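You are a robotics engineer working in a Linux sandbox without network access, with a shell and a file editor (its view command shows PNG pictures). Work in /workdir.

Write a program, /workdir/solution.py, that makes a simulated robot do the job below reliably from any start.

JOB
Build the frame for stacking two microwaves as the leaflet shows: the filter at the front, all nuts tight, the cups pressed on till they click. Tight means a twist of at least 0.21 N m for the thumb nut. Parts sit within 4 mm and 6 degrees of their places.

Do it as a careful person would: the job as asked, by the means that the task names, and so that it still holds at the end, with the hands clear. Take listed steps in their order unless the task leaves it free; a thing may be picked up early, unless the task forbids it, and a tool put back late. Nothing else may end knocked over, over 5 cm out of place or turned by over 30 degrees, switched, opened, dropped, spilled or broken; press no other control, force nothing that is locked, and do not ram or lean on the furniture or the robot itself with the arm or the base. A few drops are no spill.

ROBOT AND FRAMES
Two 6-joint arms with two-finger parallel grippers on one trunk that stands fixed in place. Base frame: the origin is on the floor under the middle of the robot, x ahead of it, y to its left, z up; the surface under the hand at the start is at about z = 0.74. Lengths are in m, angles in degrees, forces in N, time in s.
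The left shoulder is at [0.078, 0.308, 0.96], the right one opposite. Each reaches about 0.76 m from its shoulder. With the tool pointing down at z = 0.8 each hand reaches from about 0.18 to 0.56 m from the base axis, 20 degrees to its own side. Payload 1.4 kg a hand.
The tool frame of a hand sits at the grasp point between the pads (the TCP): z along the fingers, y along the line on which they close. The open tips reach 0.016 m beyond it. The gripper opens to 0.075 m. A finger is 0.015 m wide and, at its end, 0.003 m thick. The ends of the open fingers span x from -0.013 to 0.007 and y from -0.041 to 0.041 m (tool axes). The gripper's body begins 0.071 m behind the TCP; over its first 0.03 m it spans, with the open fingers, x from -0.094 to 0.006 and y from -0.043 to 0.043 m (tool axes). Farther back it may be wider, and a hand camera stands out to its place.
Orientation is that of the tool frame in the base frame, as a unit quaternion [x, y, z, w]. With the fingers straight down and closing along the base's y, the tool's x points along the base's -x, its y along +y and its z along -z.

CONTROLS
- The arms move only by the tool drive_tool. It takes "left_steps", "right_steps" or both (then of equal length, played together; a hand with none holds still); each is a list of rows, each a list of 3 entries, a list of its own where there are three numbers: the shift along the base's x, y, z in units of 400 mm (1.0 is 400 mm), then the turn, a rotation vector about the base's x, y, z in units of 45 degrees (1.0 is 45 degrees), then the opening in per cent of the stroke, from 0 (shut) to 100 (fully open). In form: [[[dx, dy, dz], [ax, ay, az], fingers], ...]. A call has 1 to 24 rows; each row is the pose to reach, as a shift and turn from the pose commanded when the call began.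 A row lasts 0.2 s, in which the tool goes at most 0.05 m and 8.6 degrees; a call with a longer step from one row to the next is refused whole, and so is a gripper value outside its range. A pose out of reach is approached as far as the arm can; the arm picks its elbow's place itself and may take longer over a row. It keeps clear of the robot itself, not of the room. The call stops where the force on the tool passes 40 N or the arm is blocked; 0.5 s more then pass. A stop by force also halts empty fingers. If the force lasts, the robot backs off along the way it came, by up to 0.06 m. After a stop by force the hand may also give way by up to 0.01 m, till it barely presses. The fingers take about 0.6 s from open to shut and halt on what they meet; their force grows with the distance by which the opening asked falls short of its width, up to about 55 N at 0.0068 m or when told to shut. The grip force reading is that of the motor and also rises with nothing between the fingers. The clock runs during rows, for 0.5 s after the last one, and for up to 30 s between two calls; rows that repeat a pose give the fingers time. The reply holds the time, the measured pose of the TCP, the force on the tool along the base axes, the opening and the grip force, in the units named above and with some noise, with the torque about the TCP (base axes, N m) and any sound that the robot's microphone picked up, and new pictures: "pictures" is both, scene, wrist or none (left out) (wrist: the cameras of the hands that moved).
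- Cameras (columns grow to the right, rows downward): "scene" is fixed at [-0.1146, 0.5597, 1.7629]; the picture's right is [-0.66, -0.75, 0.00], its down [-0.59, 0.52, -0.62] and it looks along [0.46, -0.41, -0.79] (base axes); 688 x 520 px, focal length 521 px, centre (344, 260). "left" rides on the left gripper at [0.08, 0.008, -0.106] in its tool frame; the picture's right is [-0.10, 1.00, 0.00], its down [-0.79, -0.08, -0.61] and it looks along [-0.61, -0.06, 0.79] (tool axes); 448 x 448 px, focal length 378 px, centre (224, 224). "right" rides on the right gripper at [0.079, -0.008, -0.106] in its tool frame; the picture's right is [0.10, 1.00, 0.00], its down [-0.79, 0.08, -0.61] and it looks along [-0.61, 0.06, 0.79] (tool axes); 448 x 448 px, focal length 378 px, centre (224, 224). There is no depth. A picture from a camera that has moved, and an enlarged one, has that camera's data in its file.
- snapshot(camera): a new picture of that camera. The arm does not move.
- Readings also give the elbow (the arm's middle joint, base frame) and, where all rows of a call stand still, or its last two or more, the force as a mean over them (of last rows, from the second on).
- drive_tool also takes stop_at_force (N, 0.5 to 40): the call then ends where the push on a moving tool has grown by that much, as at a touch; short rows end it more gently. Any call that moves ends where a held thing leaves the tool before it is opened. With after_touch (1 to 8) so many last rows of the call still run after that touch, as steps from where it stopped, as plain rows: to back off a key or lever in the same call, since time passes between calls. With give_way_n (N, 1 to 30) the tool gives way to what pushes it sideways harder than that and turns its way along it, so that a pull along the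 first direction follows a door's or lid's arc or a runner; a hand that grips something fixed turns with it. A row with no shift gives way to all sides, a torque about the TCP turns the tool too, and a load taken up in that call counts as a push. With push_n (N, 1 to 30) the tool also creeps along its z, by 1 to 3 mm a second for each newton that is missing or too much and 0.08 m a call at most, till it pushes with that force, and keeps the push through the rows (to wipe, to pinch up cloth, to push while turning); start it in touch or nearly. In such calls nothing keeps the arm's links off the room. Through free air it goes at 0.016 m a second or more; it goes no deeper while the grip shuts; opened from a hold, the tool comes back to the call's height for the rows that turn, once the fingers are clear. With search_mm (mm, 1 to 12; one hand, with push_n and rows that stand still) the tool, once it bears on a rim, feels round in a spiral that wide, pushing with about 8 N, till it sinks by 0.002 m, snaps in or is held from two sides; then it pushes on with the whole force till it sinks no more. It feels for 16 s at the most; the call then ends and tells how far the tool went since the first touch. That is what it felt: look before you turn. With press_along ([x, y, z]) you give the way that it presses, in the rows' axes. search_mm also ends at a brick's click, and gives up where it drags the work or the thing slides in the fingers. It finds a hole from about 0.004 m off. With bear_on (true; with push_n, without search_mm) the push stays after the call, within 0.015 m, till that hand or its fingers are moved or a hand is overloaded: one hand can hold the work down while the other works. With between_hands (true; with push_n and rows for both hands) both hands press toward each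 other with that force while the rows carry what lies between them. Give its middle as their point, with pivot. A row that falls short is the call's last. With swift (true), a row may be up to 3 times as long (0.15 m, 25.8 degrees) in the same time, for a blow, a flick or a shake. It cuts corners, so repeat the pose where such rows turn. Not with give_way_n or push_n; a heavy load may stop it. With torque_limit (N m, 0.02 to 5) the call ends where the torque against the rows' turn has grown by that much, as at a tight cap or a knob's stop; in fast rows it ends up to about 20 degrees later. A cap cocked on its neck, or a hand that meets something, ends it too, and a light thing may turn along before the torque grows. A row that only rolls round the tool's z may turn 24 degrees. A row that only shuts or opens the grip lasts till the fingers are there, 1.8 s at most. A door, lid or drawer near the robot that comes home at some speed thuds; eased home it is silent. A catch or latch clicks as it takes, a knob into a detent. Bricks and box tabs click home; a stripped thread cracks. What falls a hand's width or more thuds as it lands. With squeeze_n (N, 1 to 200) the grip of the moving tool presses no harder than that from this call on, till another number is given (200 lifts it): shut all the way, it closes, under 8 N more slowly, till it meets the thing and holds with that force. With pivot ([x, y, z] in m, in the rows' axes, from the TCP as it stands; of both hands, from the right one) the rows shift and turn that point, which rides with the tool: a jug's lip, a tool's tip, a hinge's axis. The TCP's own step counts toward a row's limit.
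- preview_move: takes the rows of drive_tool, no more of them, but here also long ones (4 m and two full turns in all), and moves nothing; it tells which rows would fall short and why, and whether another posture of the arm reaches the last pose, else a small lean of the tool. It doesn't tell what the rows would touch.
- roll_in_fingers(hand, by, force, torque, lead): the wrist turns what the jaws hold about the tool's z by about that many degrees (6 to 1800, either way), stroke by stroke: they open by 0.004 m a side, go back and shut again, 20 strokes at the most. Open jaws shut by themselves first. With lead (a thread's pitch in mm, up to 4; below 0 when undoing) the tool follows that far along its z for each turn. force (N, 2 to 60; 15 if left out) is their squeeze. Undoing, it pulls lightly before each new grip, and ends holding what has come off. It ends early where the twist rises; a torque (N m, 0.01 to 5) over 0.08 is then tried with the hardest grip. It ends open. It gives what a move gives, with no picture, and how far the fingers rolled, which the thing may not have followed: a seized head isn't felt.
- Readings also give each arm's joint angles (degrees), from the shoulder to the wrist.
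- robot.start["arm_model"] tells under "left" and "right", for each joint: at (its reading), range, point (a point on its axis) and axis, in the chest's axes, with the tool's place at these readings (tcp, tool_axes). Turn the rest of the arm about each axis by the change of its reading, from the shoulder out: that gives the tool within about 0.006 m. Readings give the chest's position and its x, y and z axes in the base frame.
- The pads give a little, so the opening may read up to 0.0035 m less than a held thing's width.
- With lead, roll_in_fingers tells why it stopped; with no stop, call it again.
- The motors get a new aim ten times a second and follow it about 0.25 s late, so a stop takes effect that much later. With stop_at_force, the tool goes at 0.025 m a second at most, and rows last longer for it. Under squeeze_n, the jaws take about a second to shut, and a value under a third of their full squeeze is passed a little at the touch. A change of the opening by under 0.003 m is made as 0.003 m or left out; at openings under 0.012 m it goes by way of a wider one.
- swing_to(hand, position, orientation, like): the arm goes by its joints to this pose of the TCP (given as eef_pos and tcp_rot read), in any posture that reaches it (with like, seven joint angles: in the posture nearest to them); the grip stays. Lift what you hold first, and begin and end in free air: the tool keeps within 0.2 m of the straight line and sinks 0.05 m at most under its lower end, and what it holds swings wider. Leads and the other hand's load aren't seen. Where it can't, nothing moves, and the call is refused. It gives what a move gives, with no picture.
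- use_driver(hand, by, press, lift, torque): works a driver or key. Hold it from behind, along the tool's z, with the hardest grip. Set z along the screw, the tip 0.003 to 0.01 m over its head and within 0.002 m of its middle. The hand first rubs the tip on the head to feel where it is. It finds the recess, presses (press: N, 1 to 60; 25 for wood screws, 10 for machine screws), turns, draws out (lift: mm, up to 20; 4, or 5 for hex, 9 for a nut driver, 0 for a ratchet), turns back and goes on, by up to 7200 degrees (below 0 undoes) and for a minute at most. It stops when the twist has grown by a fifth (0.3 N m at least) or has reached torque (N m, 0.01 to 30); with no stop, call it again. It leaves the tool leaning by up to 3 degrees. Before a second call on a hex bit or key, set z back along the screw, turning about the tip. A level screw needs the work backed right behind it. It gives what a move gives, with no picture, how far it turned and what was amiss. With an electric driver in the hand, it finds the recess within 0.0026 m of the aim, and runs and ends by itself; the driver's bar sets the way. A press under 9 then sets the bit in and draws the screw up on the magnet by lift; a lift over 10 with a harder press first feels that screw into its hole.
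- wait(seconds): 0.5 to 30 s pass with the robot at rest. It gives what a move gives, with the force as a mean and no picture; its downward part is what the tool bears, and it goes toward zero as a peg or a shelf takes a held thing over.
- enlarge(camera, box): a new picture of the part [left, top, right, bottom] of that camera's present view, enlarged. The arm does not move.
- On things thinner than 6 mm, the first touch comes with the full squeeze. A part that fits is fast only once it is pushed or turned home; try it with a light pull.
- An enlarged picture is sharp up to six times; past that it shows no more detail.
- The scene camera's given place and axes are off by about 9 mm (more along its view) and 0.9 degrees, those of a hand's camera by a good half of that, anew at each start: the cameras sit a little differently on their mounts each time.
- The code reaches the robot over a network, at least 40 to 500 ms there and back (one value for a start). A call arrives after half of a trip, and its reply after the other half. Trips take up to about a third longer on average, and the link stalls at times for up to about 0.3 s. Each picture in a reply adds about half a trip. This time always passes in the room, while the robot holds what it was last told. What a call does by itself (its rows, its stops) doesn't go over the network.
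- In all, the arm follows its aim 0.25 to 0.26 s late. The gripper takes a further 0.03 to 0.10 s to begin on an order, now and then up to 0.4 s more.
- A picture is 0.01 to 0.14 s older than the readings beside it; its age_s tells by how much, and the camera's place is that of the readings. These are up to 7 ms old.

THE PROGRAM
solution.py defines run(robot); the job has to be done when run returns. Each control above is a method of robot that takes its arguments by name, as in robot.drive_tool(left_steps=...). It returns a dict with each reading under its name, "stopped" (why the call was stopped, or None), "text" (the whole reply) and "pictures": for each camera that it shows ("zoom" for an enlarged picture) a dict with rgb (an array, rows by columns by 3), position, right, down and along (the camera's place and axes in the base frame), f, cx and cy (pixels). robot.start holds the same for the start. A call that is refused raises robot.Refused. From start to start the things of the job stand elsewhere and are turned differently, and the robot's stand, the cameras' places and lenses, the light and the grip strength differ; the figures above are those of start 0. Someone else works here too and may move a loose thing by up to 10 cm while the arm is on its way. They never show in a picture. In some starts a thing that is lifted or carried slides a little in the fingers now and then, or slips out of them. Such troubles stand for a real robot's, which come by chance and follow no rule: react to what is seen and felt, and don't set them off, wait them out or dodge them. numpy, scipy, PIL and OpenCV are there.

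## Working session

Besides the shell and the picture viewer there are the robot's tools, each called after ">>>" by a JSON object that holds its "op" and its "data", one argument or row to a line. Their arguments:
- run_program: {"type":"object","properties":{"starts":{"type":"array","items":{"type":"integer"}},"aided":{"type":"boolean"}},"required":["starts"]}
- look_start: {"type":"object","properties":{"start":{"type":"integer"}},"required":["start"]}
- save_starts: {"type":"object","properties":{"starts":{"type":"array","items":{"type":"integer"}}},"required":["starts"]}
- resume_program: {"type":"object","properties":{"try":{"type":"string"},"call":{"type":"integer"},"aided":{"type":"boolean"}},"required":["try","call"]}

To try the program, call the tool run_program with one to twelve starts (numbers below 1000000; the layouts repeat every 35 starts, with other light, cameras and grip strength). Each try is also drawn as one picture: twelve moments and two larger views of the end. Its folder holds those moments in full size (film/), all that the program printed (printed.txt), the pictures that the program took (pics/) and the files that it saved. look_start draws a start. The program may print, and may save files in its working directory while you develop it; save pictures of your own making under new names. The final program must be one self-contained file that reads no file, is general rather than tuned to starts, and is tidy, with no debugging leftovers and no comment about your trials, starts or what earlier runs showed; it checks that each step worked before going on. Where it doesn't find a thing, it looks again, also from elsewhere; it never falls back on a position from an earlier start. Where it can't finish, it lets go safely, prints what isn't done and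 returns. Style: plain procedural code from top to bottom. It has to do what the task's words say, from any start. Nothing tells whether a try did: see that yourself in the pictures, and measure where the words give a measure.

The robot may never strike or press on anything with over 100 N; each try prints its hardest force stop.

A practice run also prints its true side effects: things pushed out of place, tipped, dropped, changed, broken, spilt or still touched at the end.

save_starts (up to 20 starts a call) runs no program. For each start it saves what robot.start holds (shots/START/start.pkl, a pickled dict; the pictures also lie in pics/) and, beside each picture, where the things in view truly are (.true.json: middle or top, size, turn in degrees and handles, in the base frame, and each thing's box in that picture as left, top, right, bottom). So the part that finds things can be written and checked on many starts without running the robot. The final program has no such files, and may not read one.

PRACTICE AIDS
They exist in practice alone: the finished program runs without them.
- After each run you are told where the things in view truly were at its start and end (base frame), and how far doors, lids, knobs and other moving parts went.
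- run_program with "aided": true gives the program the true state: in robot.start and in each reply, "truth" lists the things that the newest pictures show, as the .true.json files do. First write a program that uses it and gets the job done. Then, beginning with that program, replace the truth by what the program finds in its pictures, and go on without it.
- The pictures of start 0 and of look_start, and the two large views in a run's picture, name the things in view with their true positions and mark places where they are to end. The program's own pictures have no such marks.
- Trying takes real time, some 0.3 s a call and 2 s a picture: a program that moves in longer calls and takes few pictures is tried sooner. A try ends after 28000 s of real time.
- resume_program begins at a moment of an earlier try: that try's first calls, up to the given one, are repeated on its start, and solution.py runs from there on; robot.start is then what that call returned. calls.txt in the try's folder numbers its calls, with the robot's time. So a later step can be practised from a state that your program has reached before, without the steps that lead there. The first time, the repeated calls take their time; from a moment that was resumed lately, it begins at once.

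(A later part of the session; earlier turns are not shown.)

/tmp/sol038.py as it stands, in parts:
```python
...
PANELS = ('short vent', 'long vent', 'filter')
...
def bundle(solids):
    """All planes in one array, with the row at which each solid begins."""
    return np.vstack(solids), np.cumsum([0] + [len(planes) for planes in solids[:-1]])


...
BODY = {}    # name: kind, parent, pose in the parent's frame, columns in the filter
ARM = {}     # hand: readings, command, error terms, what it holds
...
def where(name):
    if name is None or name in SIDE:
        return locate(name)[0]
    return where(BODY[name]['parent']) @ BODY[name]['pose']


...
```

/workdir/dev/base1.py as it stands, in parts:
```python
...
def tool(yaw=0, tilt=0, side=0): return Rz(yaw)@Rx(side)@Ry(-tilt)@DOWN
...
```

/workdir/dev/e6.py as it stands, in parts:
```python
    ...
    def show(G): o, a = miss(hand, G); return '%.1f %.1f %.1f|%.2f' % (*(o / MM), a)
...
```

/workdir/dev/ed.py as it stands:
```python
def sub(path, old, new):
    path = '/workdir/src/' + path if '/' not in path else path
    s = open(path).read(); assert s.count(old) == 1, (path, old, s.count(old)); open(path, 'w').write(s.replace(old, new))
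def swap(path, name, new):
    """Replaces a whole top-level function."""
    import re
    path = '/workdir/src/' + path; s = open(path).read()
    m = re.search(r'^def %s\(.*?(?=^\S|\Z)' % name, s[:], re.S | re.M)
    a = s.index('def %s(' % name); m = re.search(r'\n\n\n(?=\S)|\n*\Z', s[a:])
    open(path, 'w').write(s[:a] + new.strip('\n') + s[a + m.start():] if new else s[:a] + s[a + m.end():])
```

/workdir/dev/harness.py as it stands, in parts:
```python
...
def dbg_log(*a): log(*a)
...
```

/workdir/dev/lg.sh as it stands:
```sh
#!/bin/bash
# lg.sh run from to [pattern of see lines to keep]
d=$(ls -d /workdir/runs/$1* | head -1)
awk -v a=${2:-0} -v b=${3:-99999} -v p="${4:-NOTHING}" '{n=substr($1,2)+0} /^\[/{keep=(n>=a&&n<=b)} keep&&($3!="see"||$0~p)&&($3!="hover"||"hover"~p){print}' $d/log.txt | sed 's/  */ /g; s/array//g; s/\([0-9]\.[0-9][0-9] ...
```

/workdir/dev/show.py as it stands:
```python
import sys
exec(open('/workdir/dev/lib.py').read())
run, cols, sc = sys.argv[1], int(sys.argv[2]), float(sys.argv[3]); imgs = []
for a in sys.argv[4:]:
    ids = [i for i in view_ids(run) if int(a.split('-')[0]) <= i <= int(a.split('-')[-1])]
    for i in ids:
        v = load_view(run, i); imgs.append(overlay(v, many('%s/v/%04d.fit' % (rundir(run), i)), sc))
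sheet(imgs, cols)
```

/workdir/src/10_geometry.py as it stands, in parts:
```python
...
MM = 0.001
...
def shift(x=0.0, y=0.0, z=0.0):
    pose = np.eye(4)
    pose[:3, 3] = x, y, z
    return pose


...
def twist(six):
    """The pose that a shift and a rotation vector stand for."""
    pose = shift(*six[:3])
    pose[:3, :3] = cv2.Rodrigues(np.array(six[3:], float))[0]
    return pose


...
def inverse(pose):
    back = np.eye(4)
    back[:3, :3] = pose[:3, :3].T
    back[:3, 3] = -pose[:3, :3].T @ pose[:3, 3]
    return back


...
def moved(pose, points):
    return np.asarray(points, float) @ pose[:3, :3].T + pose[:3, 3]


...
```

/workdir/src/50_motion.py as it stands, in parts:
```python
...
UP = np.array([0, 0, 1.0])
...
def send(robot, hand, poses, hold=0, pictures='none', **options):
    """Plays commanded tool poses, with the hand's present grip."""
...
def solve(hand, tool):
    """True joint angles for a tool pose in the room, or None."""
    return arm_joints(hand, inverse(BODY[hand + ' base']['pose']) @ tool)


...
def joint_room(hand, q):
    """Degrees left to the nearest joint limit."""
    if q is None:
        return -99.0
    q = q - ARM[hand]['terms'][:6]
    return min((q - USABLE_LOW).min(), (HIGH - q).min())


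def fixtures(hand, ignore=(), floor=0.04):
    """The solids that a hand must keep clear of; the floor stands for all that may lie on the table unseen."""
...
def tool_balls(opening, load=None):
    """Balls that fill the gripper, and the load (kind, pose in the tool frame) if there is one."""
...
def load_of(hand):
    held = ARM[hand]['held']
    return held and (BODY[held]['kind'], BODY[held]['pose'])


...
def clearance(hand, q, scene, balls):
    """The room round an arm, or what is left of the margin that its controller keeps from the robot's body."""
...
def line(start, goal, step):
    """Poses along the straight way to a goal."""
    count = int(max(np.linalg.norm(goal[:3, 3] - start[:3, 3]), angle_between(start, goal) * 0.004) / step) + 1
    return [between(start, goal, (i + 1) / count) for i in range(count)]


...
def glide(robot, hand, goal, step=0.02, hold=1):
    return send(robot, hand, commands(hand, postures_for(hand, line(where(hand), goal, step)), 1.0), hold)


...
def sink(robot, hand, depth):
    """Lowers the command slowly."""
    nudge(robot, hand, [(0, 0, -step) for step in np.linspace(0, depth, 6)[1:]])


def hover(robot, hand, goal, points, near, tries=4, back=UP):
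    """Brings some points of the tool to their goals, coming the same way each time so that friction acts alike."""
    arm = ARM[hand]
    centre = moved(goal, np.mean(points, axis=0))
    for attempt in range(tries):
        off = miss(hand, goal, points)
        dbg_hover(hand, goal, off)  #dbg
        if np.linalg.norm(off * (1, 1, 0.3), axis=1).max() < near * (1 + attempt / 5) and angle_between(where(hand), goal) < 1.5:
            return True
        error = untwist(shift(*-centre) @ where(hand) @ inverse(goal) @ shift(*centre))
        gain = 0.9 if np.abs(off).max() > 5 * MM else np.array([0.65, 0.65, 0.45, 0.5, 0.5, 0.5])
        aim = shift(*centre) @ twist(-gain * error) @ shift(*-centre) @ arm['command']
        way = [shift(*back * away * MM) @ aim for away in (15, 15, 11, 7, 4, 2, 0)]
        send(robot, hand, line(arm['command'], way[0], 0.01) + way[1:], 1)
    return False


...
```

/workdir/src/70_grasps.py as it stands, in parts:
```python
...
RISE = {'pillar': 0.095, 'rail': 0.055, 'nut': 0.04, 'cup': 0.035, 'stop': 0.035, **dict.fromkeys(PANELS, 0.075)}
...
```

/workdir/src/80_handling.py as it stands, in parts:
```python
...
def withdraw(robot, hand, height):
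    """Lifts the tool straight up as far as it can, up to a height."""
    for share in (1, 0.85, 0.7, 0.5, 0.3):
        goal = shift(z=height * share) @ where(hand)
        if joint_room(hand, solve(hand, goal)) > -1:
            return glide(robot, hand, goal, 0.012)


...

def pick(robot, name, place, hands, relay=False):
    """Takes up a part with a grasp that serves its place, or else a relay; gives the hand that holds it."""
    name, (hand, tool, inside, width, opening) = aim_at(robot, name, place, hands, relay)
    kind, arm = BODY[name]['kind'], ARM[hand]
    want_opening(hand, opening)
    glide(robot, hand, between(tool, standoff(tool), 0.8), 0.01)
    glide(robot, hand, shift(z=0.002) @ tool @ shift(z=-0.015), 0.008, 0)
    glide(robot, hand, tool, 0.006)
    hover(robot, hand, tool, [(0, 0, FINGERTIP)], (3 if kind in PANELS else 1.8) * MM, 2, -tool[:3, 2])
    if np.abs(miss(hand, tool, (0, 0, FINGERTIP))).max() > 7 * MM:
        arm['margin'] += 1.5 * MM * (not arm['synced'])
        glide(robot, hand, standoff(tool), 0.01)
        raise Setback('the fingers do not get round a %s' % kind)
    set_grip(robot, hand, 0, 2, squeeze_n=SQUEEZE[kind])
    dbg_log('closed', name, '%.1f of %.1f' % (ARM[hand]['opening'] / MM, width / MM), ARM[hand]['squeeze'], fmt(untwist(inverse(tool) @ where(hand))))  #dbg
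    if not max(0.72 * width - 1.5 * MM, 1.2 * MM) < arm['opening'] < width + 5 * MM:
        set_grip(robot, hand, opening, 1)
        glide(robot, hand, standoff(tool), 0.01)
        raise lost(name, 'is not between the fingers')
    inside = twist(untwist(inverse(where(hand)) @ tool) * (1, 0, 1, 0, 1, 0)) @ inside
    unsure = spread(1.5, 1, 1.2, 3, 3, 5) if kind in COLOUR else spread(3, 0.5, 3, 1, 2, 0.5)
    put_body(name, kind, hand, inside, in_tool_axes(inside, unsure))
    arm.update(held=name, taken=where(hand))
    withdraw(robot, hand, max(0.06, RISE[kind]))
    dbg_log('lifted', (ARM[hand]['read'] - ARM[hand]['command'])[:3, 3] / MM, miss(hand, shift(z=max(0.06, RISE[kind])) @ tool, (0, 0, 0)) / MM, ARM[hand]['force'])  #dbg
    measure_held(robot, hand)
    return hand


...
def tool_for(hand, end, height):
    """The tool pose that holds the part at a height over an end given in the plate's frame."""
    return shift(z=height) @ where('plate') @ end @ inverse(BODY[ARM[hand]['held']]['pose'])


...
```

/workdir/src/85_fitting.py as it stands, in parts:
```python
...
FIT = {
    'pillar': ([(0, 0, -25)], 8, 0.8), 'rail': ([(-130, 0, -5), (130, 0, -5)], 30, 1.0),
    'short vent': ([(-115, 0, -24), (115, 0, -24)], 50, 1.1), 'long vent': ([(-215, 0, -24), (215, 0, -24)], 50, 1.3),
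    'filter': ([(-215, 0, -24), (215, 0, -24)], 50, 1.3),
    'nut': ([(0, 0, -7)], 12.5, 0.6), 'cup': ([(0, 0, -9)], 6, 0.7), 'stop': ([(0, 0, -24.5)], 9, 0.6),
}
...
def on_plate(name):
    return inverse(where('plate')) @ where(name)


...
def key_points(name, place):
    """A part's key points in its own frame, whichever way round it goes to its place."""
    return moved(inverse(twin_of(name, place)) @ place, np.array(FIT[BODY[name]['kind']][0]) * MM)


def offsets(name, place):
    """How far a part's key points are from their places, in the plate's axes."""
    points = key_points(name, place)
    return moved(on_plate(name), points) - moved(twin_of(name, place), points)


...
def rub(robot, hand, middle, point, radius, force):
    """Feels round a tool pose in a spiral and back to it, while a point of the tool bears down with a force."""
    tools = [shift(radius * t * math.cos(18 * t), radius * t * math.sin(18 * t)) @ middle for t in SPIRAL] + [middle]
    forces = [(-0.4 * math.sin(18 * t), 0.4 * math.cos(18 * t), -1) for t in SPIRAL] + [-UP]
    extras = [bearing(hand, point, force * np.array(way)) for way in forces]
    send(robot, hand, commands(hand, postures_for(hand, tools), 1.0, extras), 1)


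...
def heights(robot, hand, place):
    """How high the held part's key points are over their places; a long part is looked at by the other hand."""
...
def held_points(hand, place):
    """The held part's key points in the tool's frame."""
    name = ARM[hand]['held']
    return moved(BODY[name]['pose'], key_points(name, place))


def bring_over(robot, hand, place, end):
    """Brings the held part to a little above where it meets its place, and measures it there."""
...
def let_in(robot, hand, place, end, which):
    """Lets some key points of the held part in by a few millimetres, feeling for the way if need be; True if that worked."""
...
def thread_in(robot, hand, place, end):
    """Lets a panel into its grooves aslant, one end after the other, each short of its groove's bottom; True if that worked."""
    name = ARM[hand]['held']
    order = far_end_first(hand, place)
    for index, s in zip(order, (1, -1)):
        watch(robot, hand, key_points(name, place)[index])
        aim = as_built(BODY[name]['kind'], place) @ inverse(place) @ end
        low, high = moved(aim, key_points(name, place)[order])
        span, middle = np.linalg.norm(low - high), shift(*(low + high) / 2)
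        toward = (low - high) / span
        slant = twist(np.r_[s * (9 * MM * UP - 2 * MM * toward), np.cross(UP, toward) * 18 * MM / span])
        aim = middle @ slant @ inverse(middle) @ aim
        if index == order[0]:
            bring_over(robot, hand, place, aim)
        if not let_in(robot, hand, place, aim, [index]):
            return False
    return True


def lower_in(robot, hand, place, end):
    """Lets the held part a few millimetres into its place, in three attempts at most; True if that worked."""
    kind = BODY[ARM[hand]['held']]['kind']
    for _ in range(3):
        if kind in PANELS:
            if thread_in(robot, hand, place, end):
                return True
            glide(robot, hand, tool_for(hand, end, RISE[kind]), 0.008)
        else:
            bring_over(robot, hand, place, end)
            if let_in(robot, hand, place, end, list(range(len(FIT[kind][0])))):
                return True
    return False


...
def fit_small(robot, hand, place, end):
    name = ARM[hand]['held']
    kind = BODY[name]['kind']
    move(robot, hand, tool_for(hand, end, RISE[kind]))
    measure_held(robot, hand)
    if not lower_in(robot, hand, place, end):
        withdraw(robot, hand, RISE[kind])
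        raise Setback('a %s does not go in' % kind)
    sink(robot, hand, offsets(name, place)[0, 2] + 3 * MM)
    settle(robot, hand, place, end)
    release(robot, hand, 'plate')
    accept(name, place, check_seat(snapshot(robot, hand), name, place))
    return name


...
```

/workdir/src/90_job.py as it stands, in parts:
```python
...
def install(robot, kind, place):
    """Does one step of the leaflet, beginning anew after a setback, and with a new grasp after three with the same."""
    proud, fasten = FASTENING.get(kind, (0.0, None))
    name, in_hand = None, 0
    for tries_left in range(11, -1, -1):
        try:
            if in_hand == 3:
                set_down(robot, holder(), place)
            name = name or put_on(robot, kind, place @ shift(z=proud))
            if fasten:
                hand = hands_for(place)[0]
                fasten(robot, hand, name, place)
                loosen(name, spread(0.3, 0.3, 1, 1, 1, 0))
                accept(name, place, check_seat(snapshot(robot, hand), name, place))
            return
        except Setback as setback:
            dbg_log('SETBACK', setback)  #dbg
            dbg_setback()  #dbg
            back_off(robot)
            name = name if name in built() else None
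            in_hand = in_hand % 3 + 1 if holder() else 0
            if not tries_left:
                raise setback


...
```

View /workdir/m.png

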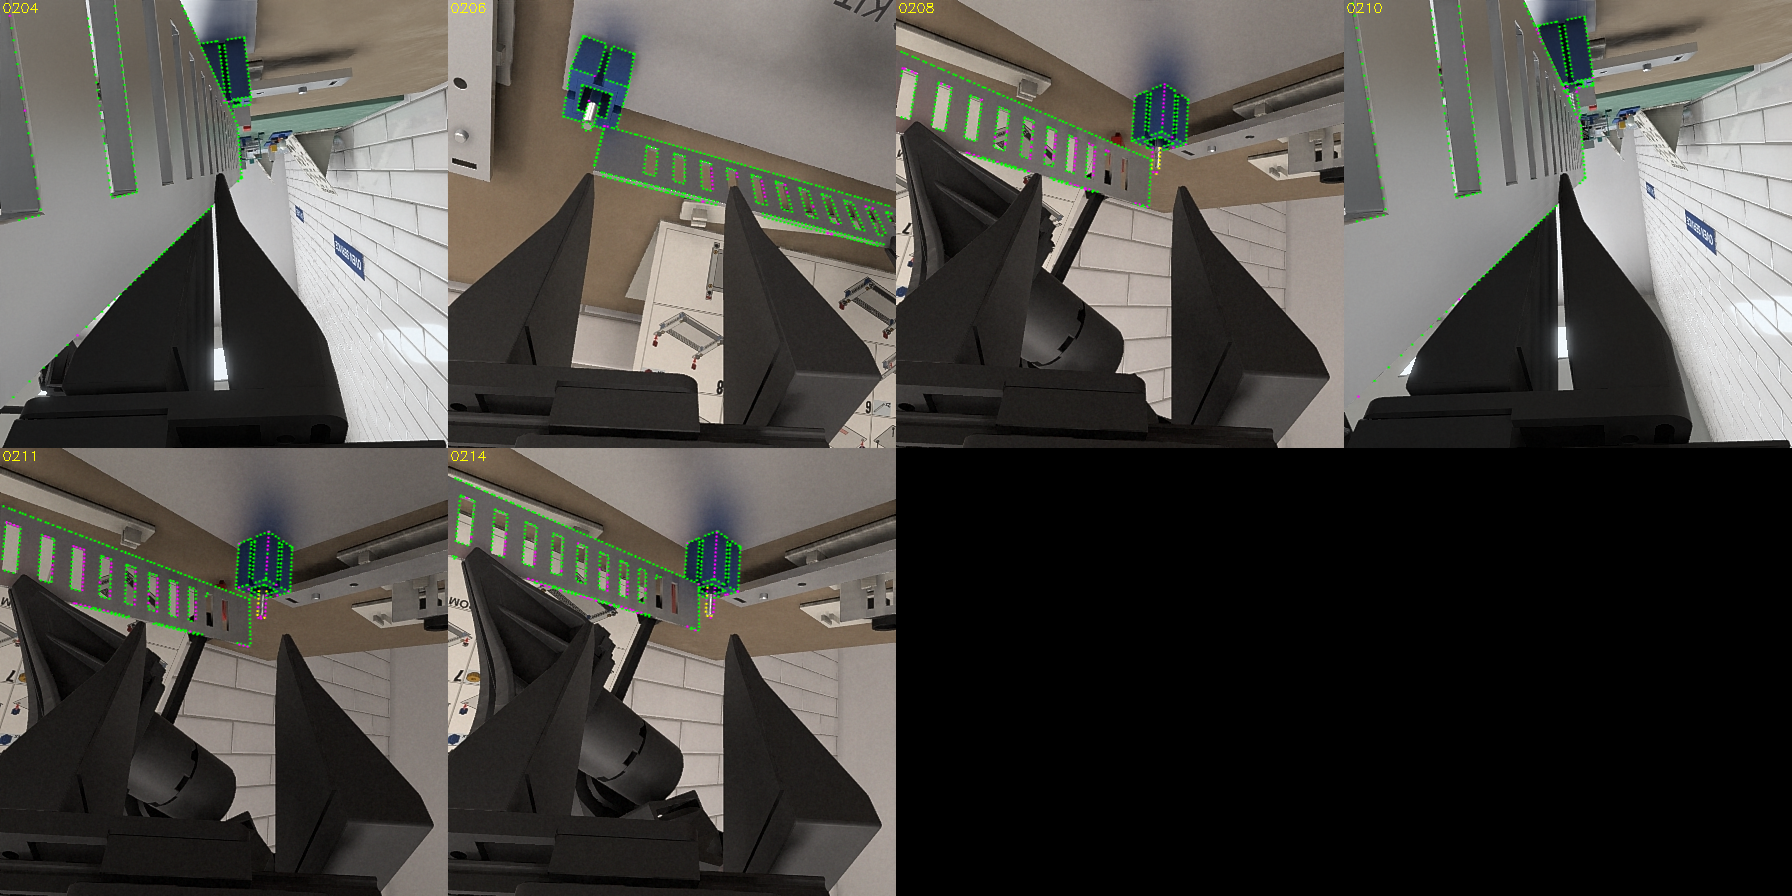

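```bash
cd /workdir; cat > /tmp/e.py <<'EOF'
exec(open('/workdir/dev/ed.py').read())
F='50_motion.py'
sub(F,'''def hover(robot''','''def come_in(robot, hand, command, back=UP):
    """Goes to a command by way of a short retreat, so that the joints' friction always acts alike."""
    way = [shift(*back * away * MM) @ command for away in (15, 15, 11, 7, 4, 2, 0)]
    send(robot, hand, line(ARM[hand]['command'], way[0], 0.01) + way[1:], 1)


def hover(robot''')
sub(F,'''    """Brings some points of the tool to their goals, coming the same way each time so that friction acts alike."""
    arm = ARM[hand]
''','''    """Brings some points of the tool to their goals, correcting the command by what the readings show."""
''')
sub(F,'''        aim = shift(*centre) @ twist(-gain * error) @ shift(*-centre) @ arm['command']
        way = [shift(*back * away * MM) @ aim for away in (15, 15, 11, 7, 4, 2, 0)]
        send(robot, hand, line(arm['command'], way[0], 0.01) + way[1:], 1)
''','''        come_in(robot, hand, shift(*centre) @ twist(-gain * error) @ shift(*-centre) @ ARM[hand]['command'], back)
''')
F='80_handling.py'
sub(F,"(3 if kind in PANELS else 1.8) * MM, 2, -tool[:3, 2])","1.7 * MM, 2, -tool[:3, 2])")
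sub(F,'''    withdraw(robot, hand, max(0.06, RISE[kind]))
''','''    if kind in PANELS:
        draw_out(robot, hand)
    withdraw(robot, hand, RISE[kind] - 0.035 if kind in PANELS else max(0.06, RISE[kind]))
''')
sub(F,'''def pick(robot''','''def draw_out(robot, hand):
    """Draws a panel out of its stand toward the side that it leans to, righting it a little, so that the stand stays behind."""
    lean, grasp = where(ARM[hand]['held'])[:3, 2] * (1, 1, 0), shift(*where(hand)[:3, 3])
    scene, balls = bundle(fixtures(hand, floor=0.0)), tool_balls(ARM[hand]['opening'], load_of(hand))
    for share in (1, 0.8, 0.6, 0.4, 0.2, 0):
        step = np.r_[0.035 * UP + 0.095 * share * lean, 0.35 * share * np.cross(lean, UP)]
        goal = grasp @ twist(step) @ inverse(grasp) @ where(hand)
        if joint_room(hand, solve(hand, goal)) > 0 and clearance(hand, solve(hand, goal), scene, balls) > 4 * MM:
            break
    dbg_log('draw out', share, lean)  #dbg
    glide(robot, hand, goal, 0.006)


def pick(robot''')
F='85_fitting.py'
swap(F,'sway','')
swap(F,'let_in','''
def goes_in(robot, hand, place, which):
    """Whether some key points of the held part are well below where they meet their counterparts."""
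    depth = FIT[BODY[ARM[hand]['held']]['kind']][1] * MM
    enough = min(4 * MM, depth / 2)
    level = heights(robot, hand, place)[which].max() - depth
    if -enough - MM / 2 < level < -1.5 * MM:
        sink(robot, hand, 4 * MM)
        level = heights(robot, hand, place)[which].max() - depth
    return level < -enough


def feel_in(robot, hand, place, end):
    """Lets the held part a few millimetres into its place, feeling round for it if need be; True if that worked."""
    name = ARM[hand]['held']
    _, depth, near = FIT[BODY[name]['kind']]
    bring_over(robot, hand, place, end)
    hover(robot, hand, tool_for(hand, end, (depth + 3) * MM), held_points(hand, place), near * MM)
    sink(robot, hand, offsets(name, place)[:, 2].max() + (6 - depth) * MM)
    for radius in (2 * MM, 4 * MM):
        if goes_in(robot, hand, place, slice(None)):
            return True
        rub(robot, hand, tool_for(hand, end, depth * MM), held_points(hand, place).mean(axis=0), radius, 2.5)
    return goes_in(robot, hand, place, slice(None))


def find_groove(robot, hand, place, end, index):
    """Lets one end of a panel into its groove, trying to the side where that is likeliest after each miss; True if it worked."""
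    name = ARM[hand]['held']
    _, depth, near = FIT[BODY[name]['kind']]
    sideways = np.linspace(-5, 5, 21) * MM
    odds, across = np.exp(-0.5 * (sideways / (2.2 * MM)) ** 2), place[:3, 1]
    for _ in range(4):
        trial, point = sideways[np.argmax(odds)], held_points(hand, place)[index]
        hover(robot, hand, tool_for(hand, shift(*trial * across) @ end, (depth + 3) * MM), [point], near * MM)
        above = ARM[hand]['command']
        sink(robot, hand, offsets(name, place)[index, 2] + (6 - depth) * MM)
        if goes_in(robot, hand, place, index):
            return True
        point = key_points(name, place)[index]
        missed = (moved(on_plate(name), point) - moved(end, point)) @ across
        odds *= 1 - 0.9 * np.exp(-0.5 * ((sideways - missed) / (1.5 * MM)) ** 2)
        dbg_log('missed at %.1f, aimed at %.1f' % (missed / MM, trial / MM))  #dbg
        come_in(robot, hand, shift(*where('plate')[:3, :3] @ across * (sideways[np.argmax(odds)] - trial)) @ above)
    return False
''')
sub(F,"        if not let_in(robot, hand, place, aim, [index]):","        if not find_groove(robot, hand, place, aim, index):")
sub(F,"slant = twist(np.r_[s * (9 * MM * UP - 2 * MM * toward),","slant = twist(np.r_[s * (9 * MM * UP - 2.3 * MM * toward),")
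swap(F,'lower_in','')
sub(F,'''    if not lower_in(robot, hand, place, end):
        withdraw(robot, hand, RISE[kind])''','''    if not any(feel_in(robot, hand, place, end) for _ in range(3)):
        withdraw(robot, hand, RISE[kind])''')
sub(F,'''    if not lower_in(robot, hand, place, end):
        glide''','''    if not (thread_in if kind in PANELS else feel_in)(robot, hand, place, end):
        glide''')
sub(F,"'long vent': ([(-215, 0, -24), (215, 0, -24)], 50, 1.3),\n    'filter': ([(-215, 0, -24), (215, 0, -24)], 50, 1.3),","'long vent': ([(-215, 0, -24), (215, 0, -24)], 50, 1.1),\n    'filter': ([(-215, 0, -24), (215, 0, -24)], 50, 1.1),")
sub('90_job.py',"            if in_hand == 3:","            if in_hand == 3 and kind not in PANELS:")
EOF
python3 /tmp/e.py; bash dev/lg.sh 041_start35 74 125 'see|hover' | head -90; cat dev/herr.py; cat dev/terms.py
```

```text
[74 140s] CHECKPOINT 1 pillar real 120
[74 140s] grasp stop 2 2 3.5 ('left', 'steep 47', 35, 'lean 0', ([ 9., 0., 15.]), ([-19., 34., 117., -0., 128., 47.]))
[74 140s] grasp stop 1 2 4.3 ('right', 'steep 45', 35, 'lean 0', ([ 9., 0., 20.]), ([-45., 41., 100., 52., 134., 108.]))
[74 140s] grasp pillar 3 8 2.3 ('left', 'steep 38', 40, 'lean 0', ([ 0., 0., 18.]), ([-20., 60., 67., 16., 85., -7.]))
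[76 147s] see 0076 left pillar 3 OK sup 0.99 n 214 sur 1.9 (2.25 -7.39 -2.76 | -2.01 -7.31 4.31) new ['0.94', '0.75'] share 0.97 seen 1.00 beside 0.00
[76 147s] grasp pillar 3 8 1.9 ('left', 'steep 38', 40, 'lean 0', ([ 0., 0., 18.]), ([-20., 59., 68., 15., 86., -6.]))
[79 152s] hover [[-2.0, -0.4, -0.0]] 0.13
[80 154s] hover [[0.7, 1.0, 1.1]] 0.32
[81 156s] closed pillar 3 39.8 of 40.0 27.1 (-2.46 1.60 -0.11 | -0.41 -0.16 -0.16)
[82 159s] lifted [ -4.68 -4.22 -17.52] [-0.75 0.49 -3.19] [-0.9 0. -2.7]
[83 160s] see 0083 left pillar 3 OK sup 1.00 n 217 sur 1.6 (-1.35 -0.64 1.38 | 0.46 0.02 -0.03) rank 0
[85 163s] FOLLOW 0.51 0.92 n 52 (-0.54 2.91 -1.01 | 0.26 -0.01 0.15)
[85 163s] FOLLOW 0.51 0.92 n 53 (-2.55 2.33 -0.76 | 0.20 -0.02 0.52)
[85 163s] see 0085 left plate BAD sup 0.51 n 53 sur 0.7 (-0.07 -0.35 0.05 | -0.01 -0.02 -0.02) 
[85 163s] see 0085 left pillar 3 OK sup 1.00 n 218 sur 0.2 (-0.01 -0.06 -0.02 | -0.03 -0.02 0.05) rank 0
[87 167s] FOLLOW 0.62 0.86 n 21 (0.64 1.46 -0.44 | -0.01 0.02 0.03)
[87 167s] FOLLOW 0.62 0.95 n 22 (31.01 9.43 1.53 | -0.01 -0.11 -4.11)
[87 167s] see 0087 left plate OK sup 0.71 n 21 sur 2.4 (0.15 1.21 -0.61 | 0.07 0.06 0.05) 
[87 167s] see 0087 left pillar 3 OK sup 0.99 n 210 sur 0.3 (0.01 -0.02 0.02 | -0.16 0.00 0.03) rank 0
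[87 167s] at [[-2.3, -4.1, 19.2]] [0.1 0.3 0.2]
[87 167s] hover [[-2.2, -4.2, 8.2]] 0.58
[88 170s] hover [[1.0, -3.4, 5.9]] 0.77
[89 172s] hover [[0.1, -2.8, 5.1]] 0.53
[90 174s] hover [[0.0, -1.4, 4.7]] 0.15
[92 179s] at [[2.2, -1.0, 14.4]] [-8.9 1.1 11.8]
[93 184s] at [[1.9, -1.8, 16.4]] [ 0.1 -0.3 4. ]
[94 189s] at [[2.4, -0.9, 16.3]] [ 1.8 -0.8 4.3]
[96 192s] FOLLOW 0.38 0.75 n 24 (0.28 2.29 -0.24 | -0.01 0.01 0.12)
[96 192s] FOLLOW 0.38 0.95 n 20 (11.51 3.86 0.43 | -0.02 -0.01 -1.45)
[96 192s] see 0096 left plate BAD sup 0.38 n 24 sur 0.5 (0.07 0.19 -0.03 | 0.02 0.02 0.02) 
[96 192s] see 0096 left pillar 3 OK sup 0.97 n 212 sur 1.6 (0.01 0.13 0.01 | 1.00 -0.05 0.07) rank 0
[96 192s] at [[-1.3, -0.7, 17.1]] [ 0.8 -0.2 1.4]
[96 192s] hover [[-1.3, -0.7, 6.1]] 1.41
[97 194s] hover [[-0.7, -0.6, 5.7]] 0.49
[98 196s] hover [[-0.7, -0.2, 5.3]] 0.29
[99 199s] hover [[0.3, 0.5, 4.8]] 0.19
[101 203s] at [[2.3, 1.0, 14.2]] [-8.6 0.4 11.7]
[102 208s] at [[2.5, 0.6, 16.0]] [0.4 0.1 4.4]
[103 214s] at [[3.4, 1.3, 16.0]] [ 2.6 -1.2 3.2]
[105 216s] FOLLOW 0.68 0.96 n 25 (0.98 0.92 0.13 | -0.01 -0.01 -0.04)
[105 216s] FOLLOW 0.68 0.96 n 25 (3.51 1.48 -0.07 | -0.02 0.00 -0.44)
[105 216s] see 0105 left plate BAD sup 0.68 n 25 sur 0.6 (0.17 0.16 0.14 | 0.00 0.00 0.02) 
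[105 216s] see 0105 left pillar 3 OK sup 0.99 n 212 sur 2.3 (0.03 0.19 0.08 | 1.23 -0.21 0.16) rank 0
[105 216s] at [[-1.6, 0.2, 16.1]] [ 1.4 -1.1 -0.4]
[105 216s] hover [[-1.6, 0.2, 5.1]] 1.34
[106 219s] hover [[-1.4, 1.2, 1.4]] 0.37
[107 221s] hover [[-1.4, 0.6, 1.6]] 0.44
[108 224s] hover [[-1.2, 0.8, 0.6]] 0.51
[110 228s] at [[-0.5, 1.2, 6.6]] [-0.3 -0.8 4. ]
[111 233s] at [[-1.6, 2.4, 7.2]] [-0.7 -0.2 2.1]
[112 239s] at [[-1.5, 3.2, 7.2]] [ 1.3 -0.4 1.5]
[113 241s] SETBACK a pillar does not go in
[115 243s] see 0115 left plate OK sup 0.78 n 58 sur 2.1 (-0.71 0.82 -0.55 | 0.07 0.14 0.06) 
[115 243s] see 0115 left pillar 3 OK sup 0.98 n 221 sur 0.5 (0.00 0.07 0.02 | 0.21 -0.05 0.05) rank 0
[117 247s] see 0117 left plate OK sup 0.87 n 23 sur 0.7 (0.10 0.10 -0.14 | -0.00 0.03 0.01) 
[117 247s] see 0117 left pillar 3 OK sup 0.98 n 212 sur 0.3 (0.01 0.02 0.02 | -0.02 -0.04 0.07) rank 0
[117 247s] at [[-2.9, -0.1, 17.0]] [-0.5 0.1 0.3]
[117 247s] hover [[-2.9, -0.1, 6.0]] 0.59
[118 249s] hover [[0.2, 0.2, 3.9]] 0.56
[119 252s] hover [[-1.2, 0.6, -1.8]] 0.46
[120 254s] hover [[-1.1, 0.0, -0.7]] 0.51
[121 256s] at [[-0.3, 0.3, 7.3]] [-4. 0.4 2.8]
[122 261s] at [[-0.8, 1.6, 7.4]] [ 2.2 -0.7 1.7]
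[123 266s] at [[-0.7, 2.1, 7.3]] [ 3.1 -0.4 2.5]
[125 269s] see 0125 left plate OK sup 0.96 n 24 sur 0.5 (0.05 -0.06 0.10 | 0.00 -0.02 -0.01) 
[125 269s] see 0125 left pillar 3 OK sup 0.98 n 212 sur 0.8 (0.06 0.01 0.00 | 0.02 -0.03 0.22) rank 0
[125 269s] at [[-2.5, -0.5, 16.3]] [-1.5 0.5 -0.2]
[125 269s] hover [[-2.5, -0.5, 5.3]] 0.40
import sys
exec(open('/workdir/dev/lib.py').read())
# herr.py runs : error of the held part's estimate on the plate, with the filter's doubt
for run in sys.argv[1:]:
    TP = None; prev = None; rows = []
    for i in view_ids(run):
        d = pickle.load(open('%s/v/%04d.pkl' % (rundir(run), i), 'rb')); tr = d.get('truth') or []
        tr = tr['things'] if isinstance(tr, dict) else tr
        P = [t for t in tr if t['name'] == 'stacking plate']
        if P: TP = (P[0]['centre'], P[0]['yaw'])
        restore(d['state'])
        for n in things():
            if BODY[n]['parent'] in SIDE and BODY[n]['kind'] in COLOUR and TP:
                h = BODY[n]['parent']; e = on_plate(n); c = [t for t in tr if t['name'] == TRUE_NAME[BODY[n]['kind']]]
                if not c or np.abs(e[:2, 3] / (0.25, 0.26)).max() > 1: continue
                t = min(c, key=lambda t: np.linalg.norm(np.array(t['centre']) - where(n)[:3, 3]))
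                ez = (e[2, 3] + TABLE - t['centre'][2]) / MM
                if abs(ez) > 20: continue
                R_ = e[:3, :3]; sd = np.sqrt(np.diag(R_ @ doubt(n, 'plate')[:3, :3] @ R_.T)) / MM
                key = (n, h, tuple(np.sign(e[:2, 3])))
                if key != prev: rows.append([key, [], ARM[h]['q'][2], sd[2]])
                prev = key; rows[-1][1].append(ez); rows[-1][3] = sd[2]
    print(run, ' | '.join('%s%s%s e%d %s s%.1f' % (k[0][0], k[1][0], 'F' if k[2][0] > 0 else 'n', el, ','.join('%.0f' % v for v in ez[:3]), sd) for k, ez, el, sd in rows[:14]))
import sys
exec(open('/workdir/dev/lib.py').read())
for run in sys.argv[1:]:
    ids = view_ids(run)
    for i in ([j for j in ids if j > 41][0], ids[-1]):
        d = pickle.load(open('%s/v/%04d.pkl' % (rundir(run), i), 'rb')); restore(d['state'])
        for h in SIDE:
            foot = shift(0.06, 0.3 * SIDE[h], 0.96)
            print(run[4:], '%4d' % i, h[0], np.round(ARM[h]['terms'][:6], 1), np.round((ARM[h]['terms'] - ARM_TERMS)[6:13] / ARM_TERMS_SPREAD[6:13], 1), fmt(untwist(inverse(foot) @ BODY[h + ' base']['pose'] @ foot)))
```

```bash
cd /workdir; python3 dev/herr.py 041_start35 041_start36 041_start37 041_start39 041_start41 041_start44; python3 dev/terms.py 041_start35 041_start36 041_start37 041_start39 041_start41 041_start44; bash dev/lg.sh 041_start35 0 41 'see' | head -24; bash dev/lg.sh 041_start44 0 41 'see' | head -24
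```

```text
041_start35 plF e80 5,5,6 s0.5
041_start36 slF e100 2 s0.8 | plF e56 0,1 s0.7 | pln e120 -1,-2 s0.6 | prF e55 -1,-0,1 s0.5 | prn e111 -1,-1 s0.6
041_start37 plF e51 -2,-2 s0.7 | pln e118 -2,-2 s0.7 | prF e97 -0,-0 s0.8 | prn e112 -1,-1 s0.7
041_start39 plF e88 -0,-1 s0.7 | pln e120 -1,-1 s0.7 | prF e98 0,0 s0.7 | prn e134 -0,0 s0.5
041_start41 plF e60 -1,-1 s0.8 | pln e136 -1,-0 s0.6 | prF e65 -1,-1 s0.9 | prn e139 -0,1 s0.5
041_start44 plF e78 -2,2,1 s0.7 | pln e114 -1,-1 s0.6 | prF e114 4,5,5 s0.9 | prn e119 -1,-0 s0.6
start35   42 l [ 0.1 -0.7  2.1  1.2  1.1  1.7] [-2.7 -0.6  0.  -0.6 -0.1 -0.7  0.3] (0.00 0.81 2.58 | 0.66 -0.18 0.00)
start35   42 r [ 0.1 -0.5  1.   1.9 -0.6  1.9] [-1.5 -0.3  0.2 -0.4 -0.1 -0.1  0.4] (-0.07 -0.85 -3.70 | -0.32 -0.67 -0.00)
start35  500 l [ 0.6 -0.8  3.2  0.   1.5  2.4] [-2.3 -0.3  0.8  0.4  0.2  0.2  1.3] (6.67 2.72 8.32 | 0.48 -0.21 -0.00)
start35  500 r [-0.3  0.6  0.5  2.  -0.6  2. ] [-2.3 -0.5  0.1 -0.6 -0.1 -0.4  0. ] (-0.35 0.75 -2.35 | -0.26 -0.84 -0.01)
start36   42 l [-0.8 -0.9  0.8 -0.2 -1.8  1. ] [-0.5 -0.8 -0.   0.1 -0.6 -1.1 -0.1] (0.36 2.57 -0.95 | 0.60 -0.47 0.02)
start36   42 r [ 1.3  1.   0.6 -2.3  0.8 -0.7] [ 1.   0.  -0.1  0.6 -0.4 -0.8  0.8] (-0.41 -2.56 1.21 | 0.24 -1.84 0.02)
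start36  892 l [-0.9  0.4 -0.2  0.2 -1.8  0.9] [-1.  -0.8 -0.7 -0.9  0.9 -0.1 -1.2] (3.62 3.33 -1.63 | 0.40 -0.76 0.02)
start36  892 r [ 0.8  1.1 -0.  -1.8  1.1 -0.4] [-0.8  0.2 -0.7  0.7  0.1 -0.1 -2.4] (3.52 0.75 1.45 | 0.10 -1.30 0.01)
start37   42 l [ 0.  -0.3  0.2 -4.4 -1.9 -1.1] [ 0.7 -0.2  0.2  1.  -0.4  0.1  0.4] (-0.07 1.64 1.57 | 0.28 -0.74 0.00)
start37   42 r [-0.2  0.4 -0.4 -2.5  0.2  0.1] [-0.4 -0.2 -0.2  0.1 -0.3 -0.2  0.1] (0.02 -1.63 -0.67 | -0.20 -1.09 -0.00)
start37  622 l [ 0.1  0.5  0.3 -4.5 -1.7 -1. ] [-1.1 -0.1 -0.9  0.7  0.6  0.6  1.5] (0.41 2.24 1.85 | 0.10 -0.90 -0.00)
start37  622 r [-0.5  0.7 -0.2 -2.6 -0.   0. ] [-1.  -1.  -1.   0.6  0.4 -0.2 -2. ] (-1.48 -0.02 -0.88 | -0.10 -0.99 -0.01)
start39   42 l [-0.2 -0.   0.8  0.5 -1.8 -0.3] [-0.8 -0.5  0.2 -1.1 -0.1  0.6 -0.4] (-0.03 0.49 -1.17 | 0.05 -0.88 0.00)
start39   42 r [-0.5 -0.1  0.5  1.9  0.1  2.2] [ 0.2  0.2  0.3 -0.7  0.1  0.2  0.1] (0.09 -0.48 -2.31 | -0.17 -0.96 -0.01)
start39  711 l [ 0.2  0.7  0.4  0.8 -2.  -0.2] [-1.4 -1.1  0.1 -0.  -0.2  0.7 -1.2] (-0.21 0.92 -1.55 | -0.09 -1.14 -0.00)
start39  711 r [-0.9  0.   0.4  2.5  0.2  2.1] [-0.1 -1.2 -0.4  0.4  0.8 -0.1 -0.5] (-2.51 -0.57 -3.36 | -0.13 -0.93 -0.01)
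start41   42 l [ 0.7  0.2  0.1  3.8  2.3 -4. ] [-1.7 -0.3  0.5 -0.3  0.5 -0.3 -0.6] (-0.00 -1.85 -5.03 | 0.15 -0.81 -0.01)
start41   42 r [-0.   0.1  1.7  1.5 -0.7 -1.3] [ 0.3  0.   0.1 -0.   0.1 -0.1 -0. ] (0.08 1.83 2.07 | 0.00 -0.90 -0.00)
start41  464 l [ 0.8  0.5 -0.1  4.2  2.2 -3.7] [-1.5 -1.3 -0.3 -0.   0.9 -0.6 -1.3] (0.70 -2.22 -6.81 | 0.21 -0.95 -0.01)
start41  464 r [-0.1  0.5  0.4  3.  -0.5 -0.9] [-0.8 -1.  -0.5 -0.4  0.1 -0.4 -1.3] (-1.14 2.56 -2.68 | -0.06 -0.86 -0.00)
start44   44 l [-0.6  0.4  0.5  2.7 -1.9 -0.6] [-0.6  0.1  0.1 -0.1  0.2 -0.2  0.1] (0.18 0.68 -2.93 | -0.08 -1.12 0.01)
start44   44 r [ 0.6 -0.9  1.1  2.5  1.3 -0.5] [ 0.7  0.3  0.2 -0.1  0.2  0.1  0.1] (-0.14 -0.68 -1.18 | 0.14 -0.75 0.01)
start44  366 l [-0.7  1.3 -0.   3.  -1.7  0.1] [-2.3  0.  -0.8 -0.8  1.2 -0.1  4.4] (0.91 0.52 -2.58 | 0.02 -1.05 0.01)
start44  366 r [ 0.7 -0.2  0.3  2.4  1.3 -1. ] [-0.   2.4  0.   0.5 -0.5  0.1  3.1] (1.22 -0.61 0.92 | 0.23 -0.79 0.01)
[5 7s] see 0005 left plate OK sup 1.00 n 80 sur 1.5 (-1.21 -0.31 1.99 | -3.07 -0.06 -1.51) 
[7 10s] see 0007 left plate OK sup 0.97 n 72 sur 1.1 (-4.34 2.86 -1.23 | 0.25 -0.46 -0.13) 
[9 15s] see 0009 left plate OK sup 0.95 n 88 sur 2.8 (-7.73 0.80 -0.96 | -0.18 0.36 -0.28) 
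[11 18s] see 0011 left plate OK sup 0.94 n 31 sur 2.8 (-1.01 3.33 -1.64 | -0.20 0.29 0.09) 
[13 22s] see 0013 left plate OK sup 0.84 n 44 sur 1.8 (-1.69 3.35 -1.18 | 0.33 0.33 0.09) 
[15 25s] see 0015 left plate BAD sup 0.72 n 29 sur 2.0 (-0.69 2.12 -0.87 | 0.15 0.19 0.09) 
[17 28s] see 0017 left plate OK sup 0.86 n 70 sur 3.4 (3.56 0.96 -0.36 | 0.23 -0.49 0.19) 
[19 32s] see 0019 left plate OK sup 0.96 n 108 sur 6.2 (3.99 -2.69 2.97 | -0.18 -0.56 -0.17) 
[21 35s] see 0021 left plate OK sup 0.96 n 113 sur 5.1 (3.24 -4.61 3.01 | -0.09 -0.58 0.13) 
[24 43s] see 0024 right plate OK sup 1.00 n 87 sur 0.8 (1.25 2.11 -6.35 | 0.03 0.11 0.72) 
[26 46s] see 0026 right plate OK sup 0.94 n 78 sur 1.1 (-1.93 -1.58 0.25 | 0.24 -0.49 0.06) 
[28 50s] see 0028 right plate OK sup 0.93 n 83 sur 1.8 (-5.15 0.38 -0.16 | -0.05 -0.06 0.06) 
[30 54s] see 0030 right plate OK sup 0.80 n 25 sur 0.9 (-1.74 -2.07 -1.24 | -0.17 0.04 -0.03) 
[32 57s] see 0032 right plate OK sup 0.84 n 44 sur 1.0 (-0.73 -0.79 -0.38 | -0.10 0.13 -0.01) 
[34 60s] see 0034 right plate BAD sup 0.77 n 26 sur 0.3 (-0.19 0.17 -0.04 | -0.01 -0.02 0.02) 
[36 64s] see 0036 right plate OK sup 1.00 n 51 sur 3.5 (2.40 -1.79 -0.37 | -0.16 -0.12 -0.23) 
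[38 68s] see 0038 right plate OK sup 0.88 n 99 sur 2.1 (-0.64 1.12 -0.19 | 0.00 0.20 0.16) 
[40 72s] see 0040 right plate OK sup 0.82 n 97 sur 3.1 (2.53 3.17 1.77 | 0.13 -0.34 -0.03) 
[5 8s] see 0005 left plate OK sup 1.00 n 90 sur 1.5 (-2.19 1.92 9.23 | -1.71 -2.78 -0.66) 
[7 11s] see 0007 left plate OK sup 1.00 n 74 sur 0.9 (-1.36 0.77 -1.59 | 0.43 -0.44 -0.18) 
[9 16s] see 0009 left plate OK sup 0.95 n 85 sur 1.6 (-3.02 -1.09 0.66 | 0.22 -0.03 0.00) 
[11 19s] see 0011 left plate OK sup 0.83 n 36 sur 0.7 (-0.49 1.22 -0.65 | 0.17 -0.08 0.02) 
[13 23s] see 0013 left plate OK sup 0.84 n 44 sur 1.3 (1.60 -1.35 -0.11 | -0.03 -0.20 -0.00) 
[15 26s] see 0015 left plate OK sup 0.82 n 28 sur 1.7 (-0.08 -1.26 0.23 | -0.00 -0.07 -0.08) 
[17 31s] see 0017 left plate OK sup 1.00 n 59 sur 2.0 (0.84 0.78 0.33 | -0.02 -0.21 0.15) 
[19 35s] see 0019 left plate OK sup 0.91 n 103 sur 3.0 (-0.81 -0.33 -0.23 | -0.11 0.46 -0.08) 
[21 38s] see 0021 left plate OK sup 0.99 n 98 sur 1.2 (-0.25 0.10 -0.27 | 0.10 0.04 -0.11) 
[24 46s] see 0024 right plate OK sup 1.00 n 88 sur 0.8 (-0.83 -1.72 -3.16 | 0.71 0.23 -0.27) 
[26 50s] see 0026 right plate OK sup 0.98 n 64 sur 0.9 (-1.21 1.96 1.13 | -0.08 -0.13 0.06) 
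[28 54s] see 0028 right plate OK sup 0.98 n 81 sur 1.5 (-0.12 1.74 1.93 | -0.15 -0.23 -0.09) 
[30 58s] see 0030 right plate BAD sup 0.70 n 30 sur 2.3 (0.54 -0.93 0.08 | -0.37 -0.52 0.03) 
[32 62s] see 0032 right plate OK sup 0.86 n 44 sur 1.1 (0.77 -0.56 -0.71 | -0.33 0.05 -0.04) 
[34 65s] see 0034 right plate OK sup 0.92 n 26 sur 0.8 (0.03 0.60 0.24 | 0.01 -0.04 0.03) 
[36 69s] see 0036 right plate OK sup 1.00 n 63 sur 2.3 (0.68 -0.50 -0.26 | 0.13 0.47 -0.14) 
[38 73s] see 0038 right plate OK sup 1.00 n 67 sur 1.7 (-0.61 -1.10 0.05 | 0.06 -0.08 0.12) 
[40 77s] see 0040 right plate OK sup 0.93 n 103 sur 0.8 (0.07 -0.19 -0.36 | -0.10 0.06 0.05) 
```

```bash
cd /workdir; bash dev/lg.sh 041_start41 356 400 'rail' | head -40; grep -h "lifted" -A1 runs/03[48]*/log.txt runs/041*/log.txt | grep " rail" | cut -c1-150; python3 dev/tru.py 041_start41 356 390 rail | head
```

```text
[356 790s] CHECKPOINT 9 rail real 804
[359 797s] see 0359 left rail 1 OK sup 1.00 n 81 sur 0.5 (-1.58 -0.61 0.58 | 0.40 0.21 0.12) 
[361 801s] see 0361 left rail 1 OK sup 1.00 n 117 sur 1.4 (0.40 0.20 0.88 | 0.68 0.11 -0.01) 
[361 801s] grasp rail 1 1 0.5 ('left', 'steep 1', 45, 'lean 0', ([13., 0., 9.]), ([ -7., 23., 129., 29., 91., -7.]))
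[363 804s] see 0363 left rail 1 OK sup 1.00 n 178 sur 3.5 (0.15 0.28 -0.68 | -0.54 -0.54 0.00) rank 0
[363 804s] grasp rail 1 1 0.5 ('left', 'steep 1', 45, 'lean 0', ([13., 0., 9.]), ([ -7., 22., 130., 28., 90., -7.]))
[367 810s] closed rail 1 44.8 of 45.0 53.0 (1.62 0.02 1.57 | -0.14 0.36 0.17)
[368 813s] lifted [ -0.46 -3.32 -14.35] [ 1.84 0.34 -6.62] [-0.3 0.1 -8.8]
[369 814s] see 0369 left rail 1 OK sup 1.00 n 102 sur 4.8 (-0.09 0.35 -3.63 | -0.01 -9.50 -0.08) rank 0
[369 814s] SETBACK the left hand finds no way
[369 814s] SETBACK the left hand finds no way
[369 814s] SETBACK the left hand finds no way
[378 831s] see 0378 left rail 1 OK sup 0.72 n 177 sur 3.4 (-0.07 -0.70 7.18 | -0.04 1.98 -0.44) rank 0
[380 834s] see 0380 left rail 1 BAD sup 0.79 n 126 sur 6.1 (-0.21 -0.37 0.55 | 3.99 0.57 0.29) 
[382 837s] see 0382 left rail 1 OK sup 0.54 n 195 sur 5.2 (-5.56 -0.14 -2.02 | -3.94 0.45 0.25) 
[386 844s] long rail 0.45 [0.28 0.33 0.76]
[388 847s] see 0388 left rail 1 OK sup 1.00 n 134 sur 0.4 (-0.35 -0.79 -0.66 | 0.40 0.05 0.15) 
[390 850s] see 0390 left rail 1 OK sup 1.00 n 186 sur 2.0 (0.58 0.08 -1.09 | -0.57 -0.16 -0.00) 
[390 850s] grasp rail 1 1 0.5 ('left', 'steep 0', 45, 'lean 0', ([13., 0., 9.]), ([ -8., 23., 130., 28., 90., -8.]))
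[392 853s] see 0392 left rail 1 OK sup 1.00 n 179 sur 2.3 (-0.04 0.19 0.79 | 0.04 -0.14 0.04) rank 0
[392 853s] grasp rail 1 1 0.5 ('left', 'steep 0', 45, 'lean 0', ([13., 0., 9.]), ([ -8., 22., 130., 28., 90., -8.]))
[396 860s] closed rail 1 44.8 of 45.0 53.5 (1.36 -0.07 1.77 | -0.05 0.31 0.58)
[397 862s] lifted [ -1.65 -3.25 -14.51] [ 0.99 -0.01 -7.00] [-1.7 -0.5 -9.7]
[398 863s] see 0398 left rail 1 OK sup 1.00 n 107 sur 4.8 (-0.12 0.24 -3.21 | -0.01 -9.63 -0.02) rank 0
[398 863s] SETBACK the left hand finds no way
[398 863s] SETBACK the left hand finds no way
[398 863s] SETBACK the left hand finds no way
369 l rail 1 est [-103.9  315.3   79.1] yaw 0 tilt 1 true [-90. 314.  81.] -90.0 10
371 l rail 1 est [-105.7  314.2   74.5] yaw 0 tilt 10 true [-92. 313.  81.] -90.0 10
```

```bash
cd /workdir; grep -a -A4 "closed rail" runs/0[34]*/log.txt | grep -a -E "lifted| rail . (OK|BAD)" | sed 's/runs\///; s/log.txt//' | cut -c1-170; python3 dev/show.py 041_start41 4 1 359 361 363 369 371 378 380 382
```

```text
038_start16/-[593 961s] lifted [-10.9449  -0.1318 -26.4855] [-3.5996 -0.4979 -7.1686] [-0.2  0.  -5.7]
038_start16/-[652 1051s] lifted [ -0.7145  -1.9329 -16.2366] [ 1.2336  0.5373 -5.1554] [ 1.2  0.5 -8.2]
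038_start16/-[654 1052s]   see 0654 right rail 2 OK  sup 0.97 n 113 sur 3.1 (0.04 0.17 -1.52 | -0.01 -6.20 -0.05) rank 0
038_start16/-[708 1133s] lifted [ -3.2373  -1.0452 -14.9617] [-0.2892 -1.6227 -2.0372] [ 0.7 -0.8 -6.7]
038_start16/-[710 1134s]   see 0710 right rail 2 OK  sup 1.00 n 107 sur 0.2 (-0.00 0.05 0.42 | -0.01 -0.05 0.01) rank 0
038_start5/-[656 1084s] lifted [ -9.0015  -1.7994 -20.2342] [-1.944  -1.2775 -3.3943] [-0.9  0.5 -6.7]
038_start5/-[658 1085s]   see 0658 left  rail 1 OK  sup 1.00 n 105 sur 0.5 (-0.00 -0.29 0.63 | -0.01 0.09 0.08) rank 0
038_start5/-[713 1182s] lifted [ -7.233   -0.393  -20.2396] [-5.173   0.4445 -5.9184] [ 0.4  0.4 -6.6]
038_start5/-[715 1184s]   see 0715 left  rail 1 OK  sup 0.99 n 98 sur 0.4 (-0.02 -0.21 -0.16 | 0.08 -0.19 0.03) rank 0
038_start5/-[767 1264s] lifted [ -9.8334  -0.993  -16.9287] [-4.3522 -1.4875 -4.0944] [ 0.3  0.7 -6. ]
038_start5/-[769 1265s]   see 0769 right rail 2 OK  sup 1.00 n 108 sur 2.0 (-0.10 -0.52 -5.41 | 0.11 -1.17 0.47) rank 0
041_start41/-[368 813s] lifted [ -0.4668  -3.3287 -14.3591] [ 1.8435  0.3423 -6.6277] [-0.3  0.1 -8.8]
041_start41/-[369 814s]   see 0369 left  rail 1 OK  sup 1.00 n 102 sur 4.8 (-0.09 0.35 -3.63 | -0.01 -9.50 -0.08) rank 0
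041_start41/-[397 862s] lifted [ -1.6509  -3.2558 -14.5139] [ 0.9902 -0.0175 -7.0024] [-1.7 -0.5 -9.7]
041_start41/-[398 863s]   see 0398 left  rail 1 OK  sup 1.00 n 107 sur 4.8 (-0.12 0.24 -3.21 | -0.01 -9.63 -0.02) rank 0
041_start41/-[425 912s] lifted [ -0.7467  -2.8418 -13.3145] [ 2.2585  0.8553 -6.7356] [-1.3 -1.2 -9.3]
041_start41/-[426 914s]   see 0426 left  rail 1 OK  sup 1.00 n 105 sur 4.8 (-0.27 0.19 -3.64 | -0.02 -9.54 0.03) rank 0
041_start41/-[452 961s] lifted [ -0.0365  -2.5388 -17.1668] [ 3.0084 -0.2973 -9.5022] [ -2.1  -0.5 -10.5]
041_start41/-[453 962s]   see 0453 left  rail 1 OK  sup 1.00 n 109 sur 4.2 (-0.08 0.15 -2.99 | -0.00 -8.28 0.09) rank 0
```

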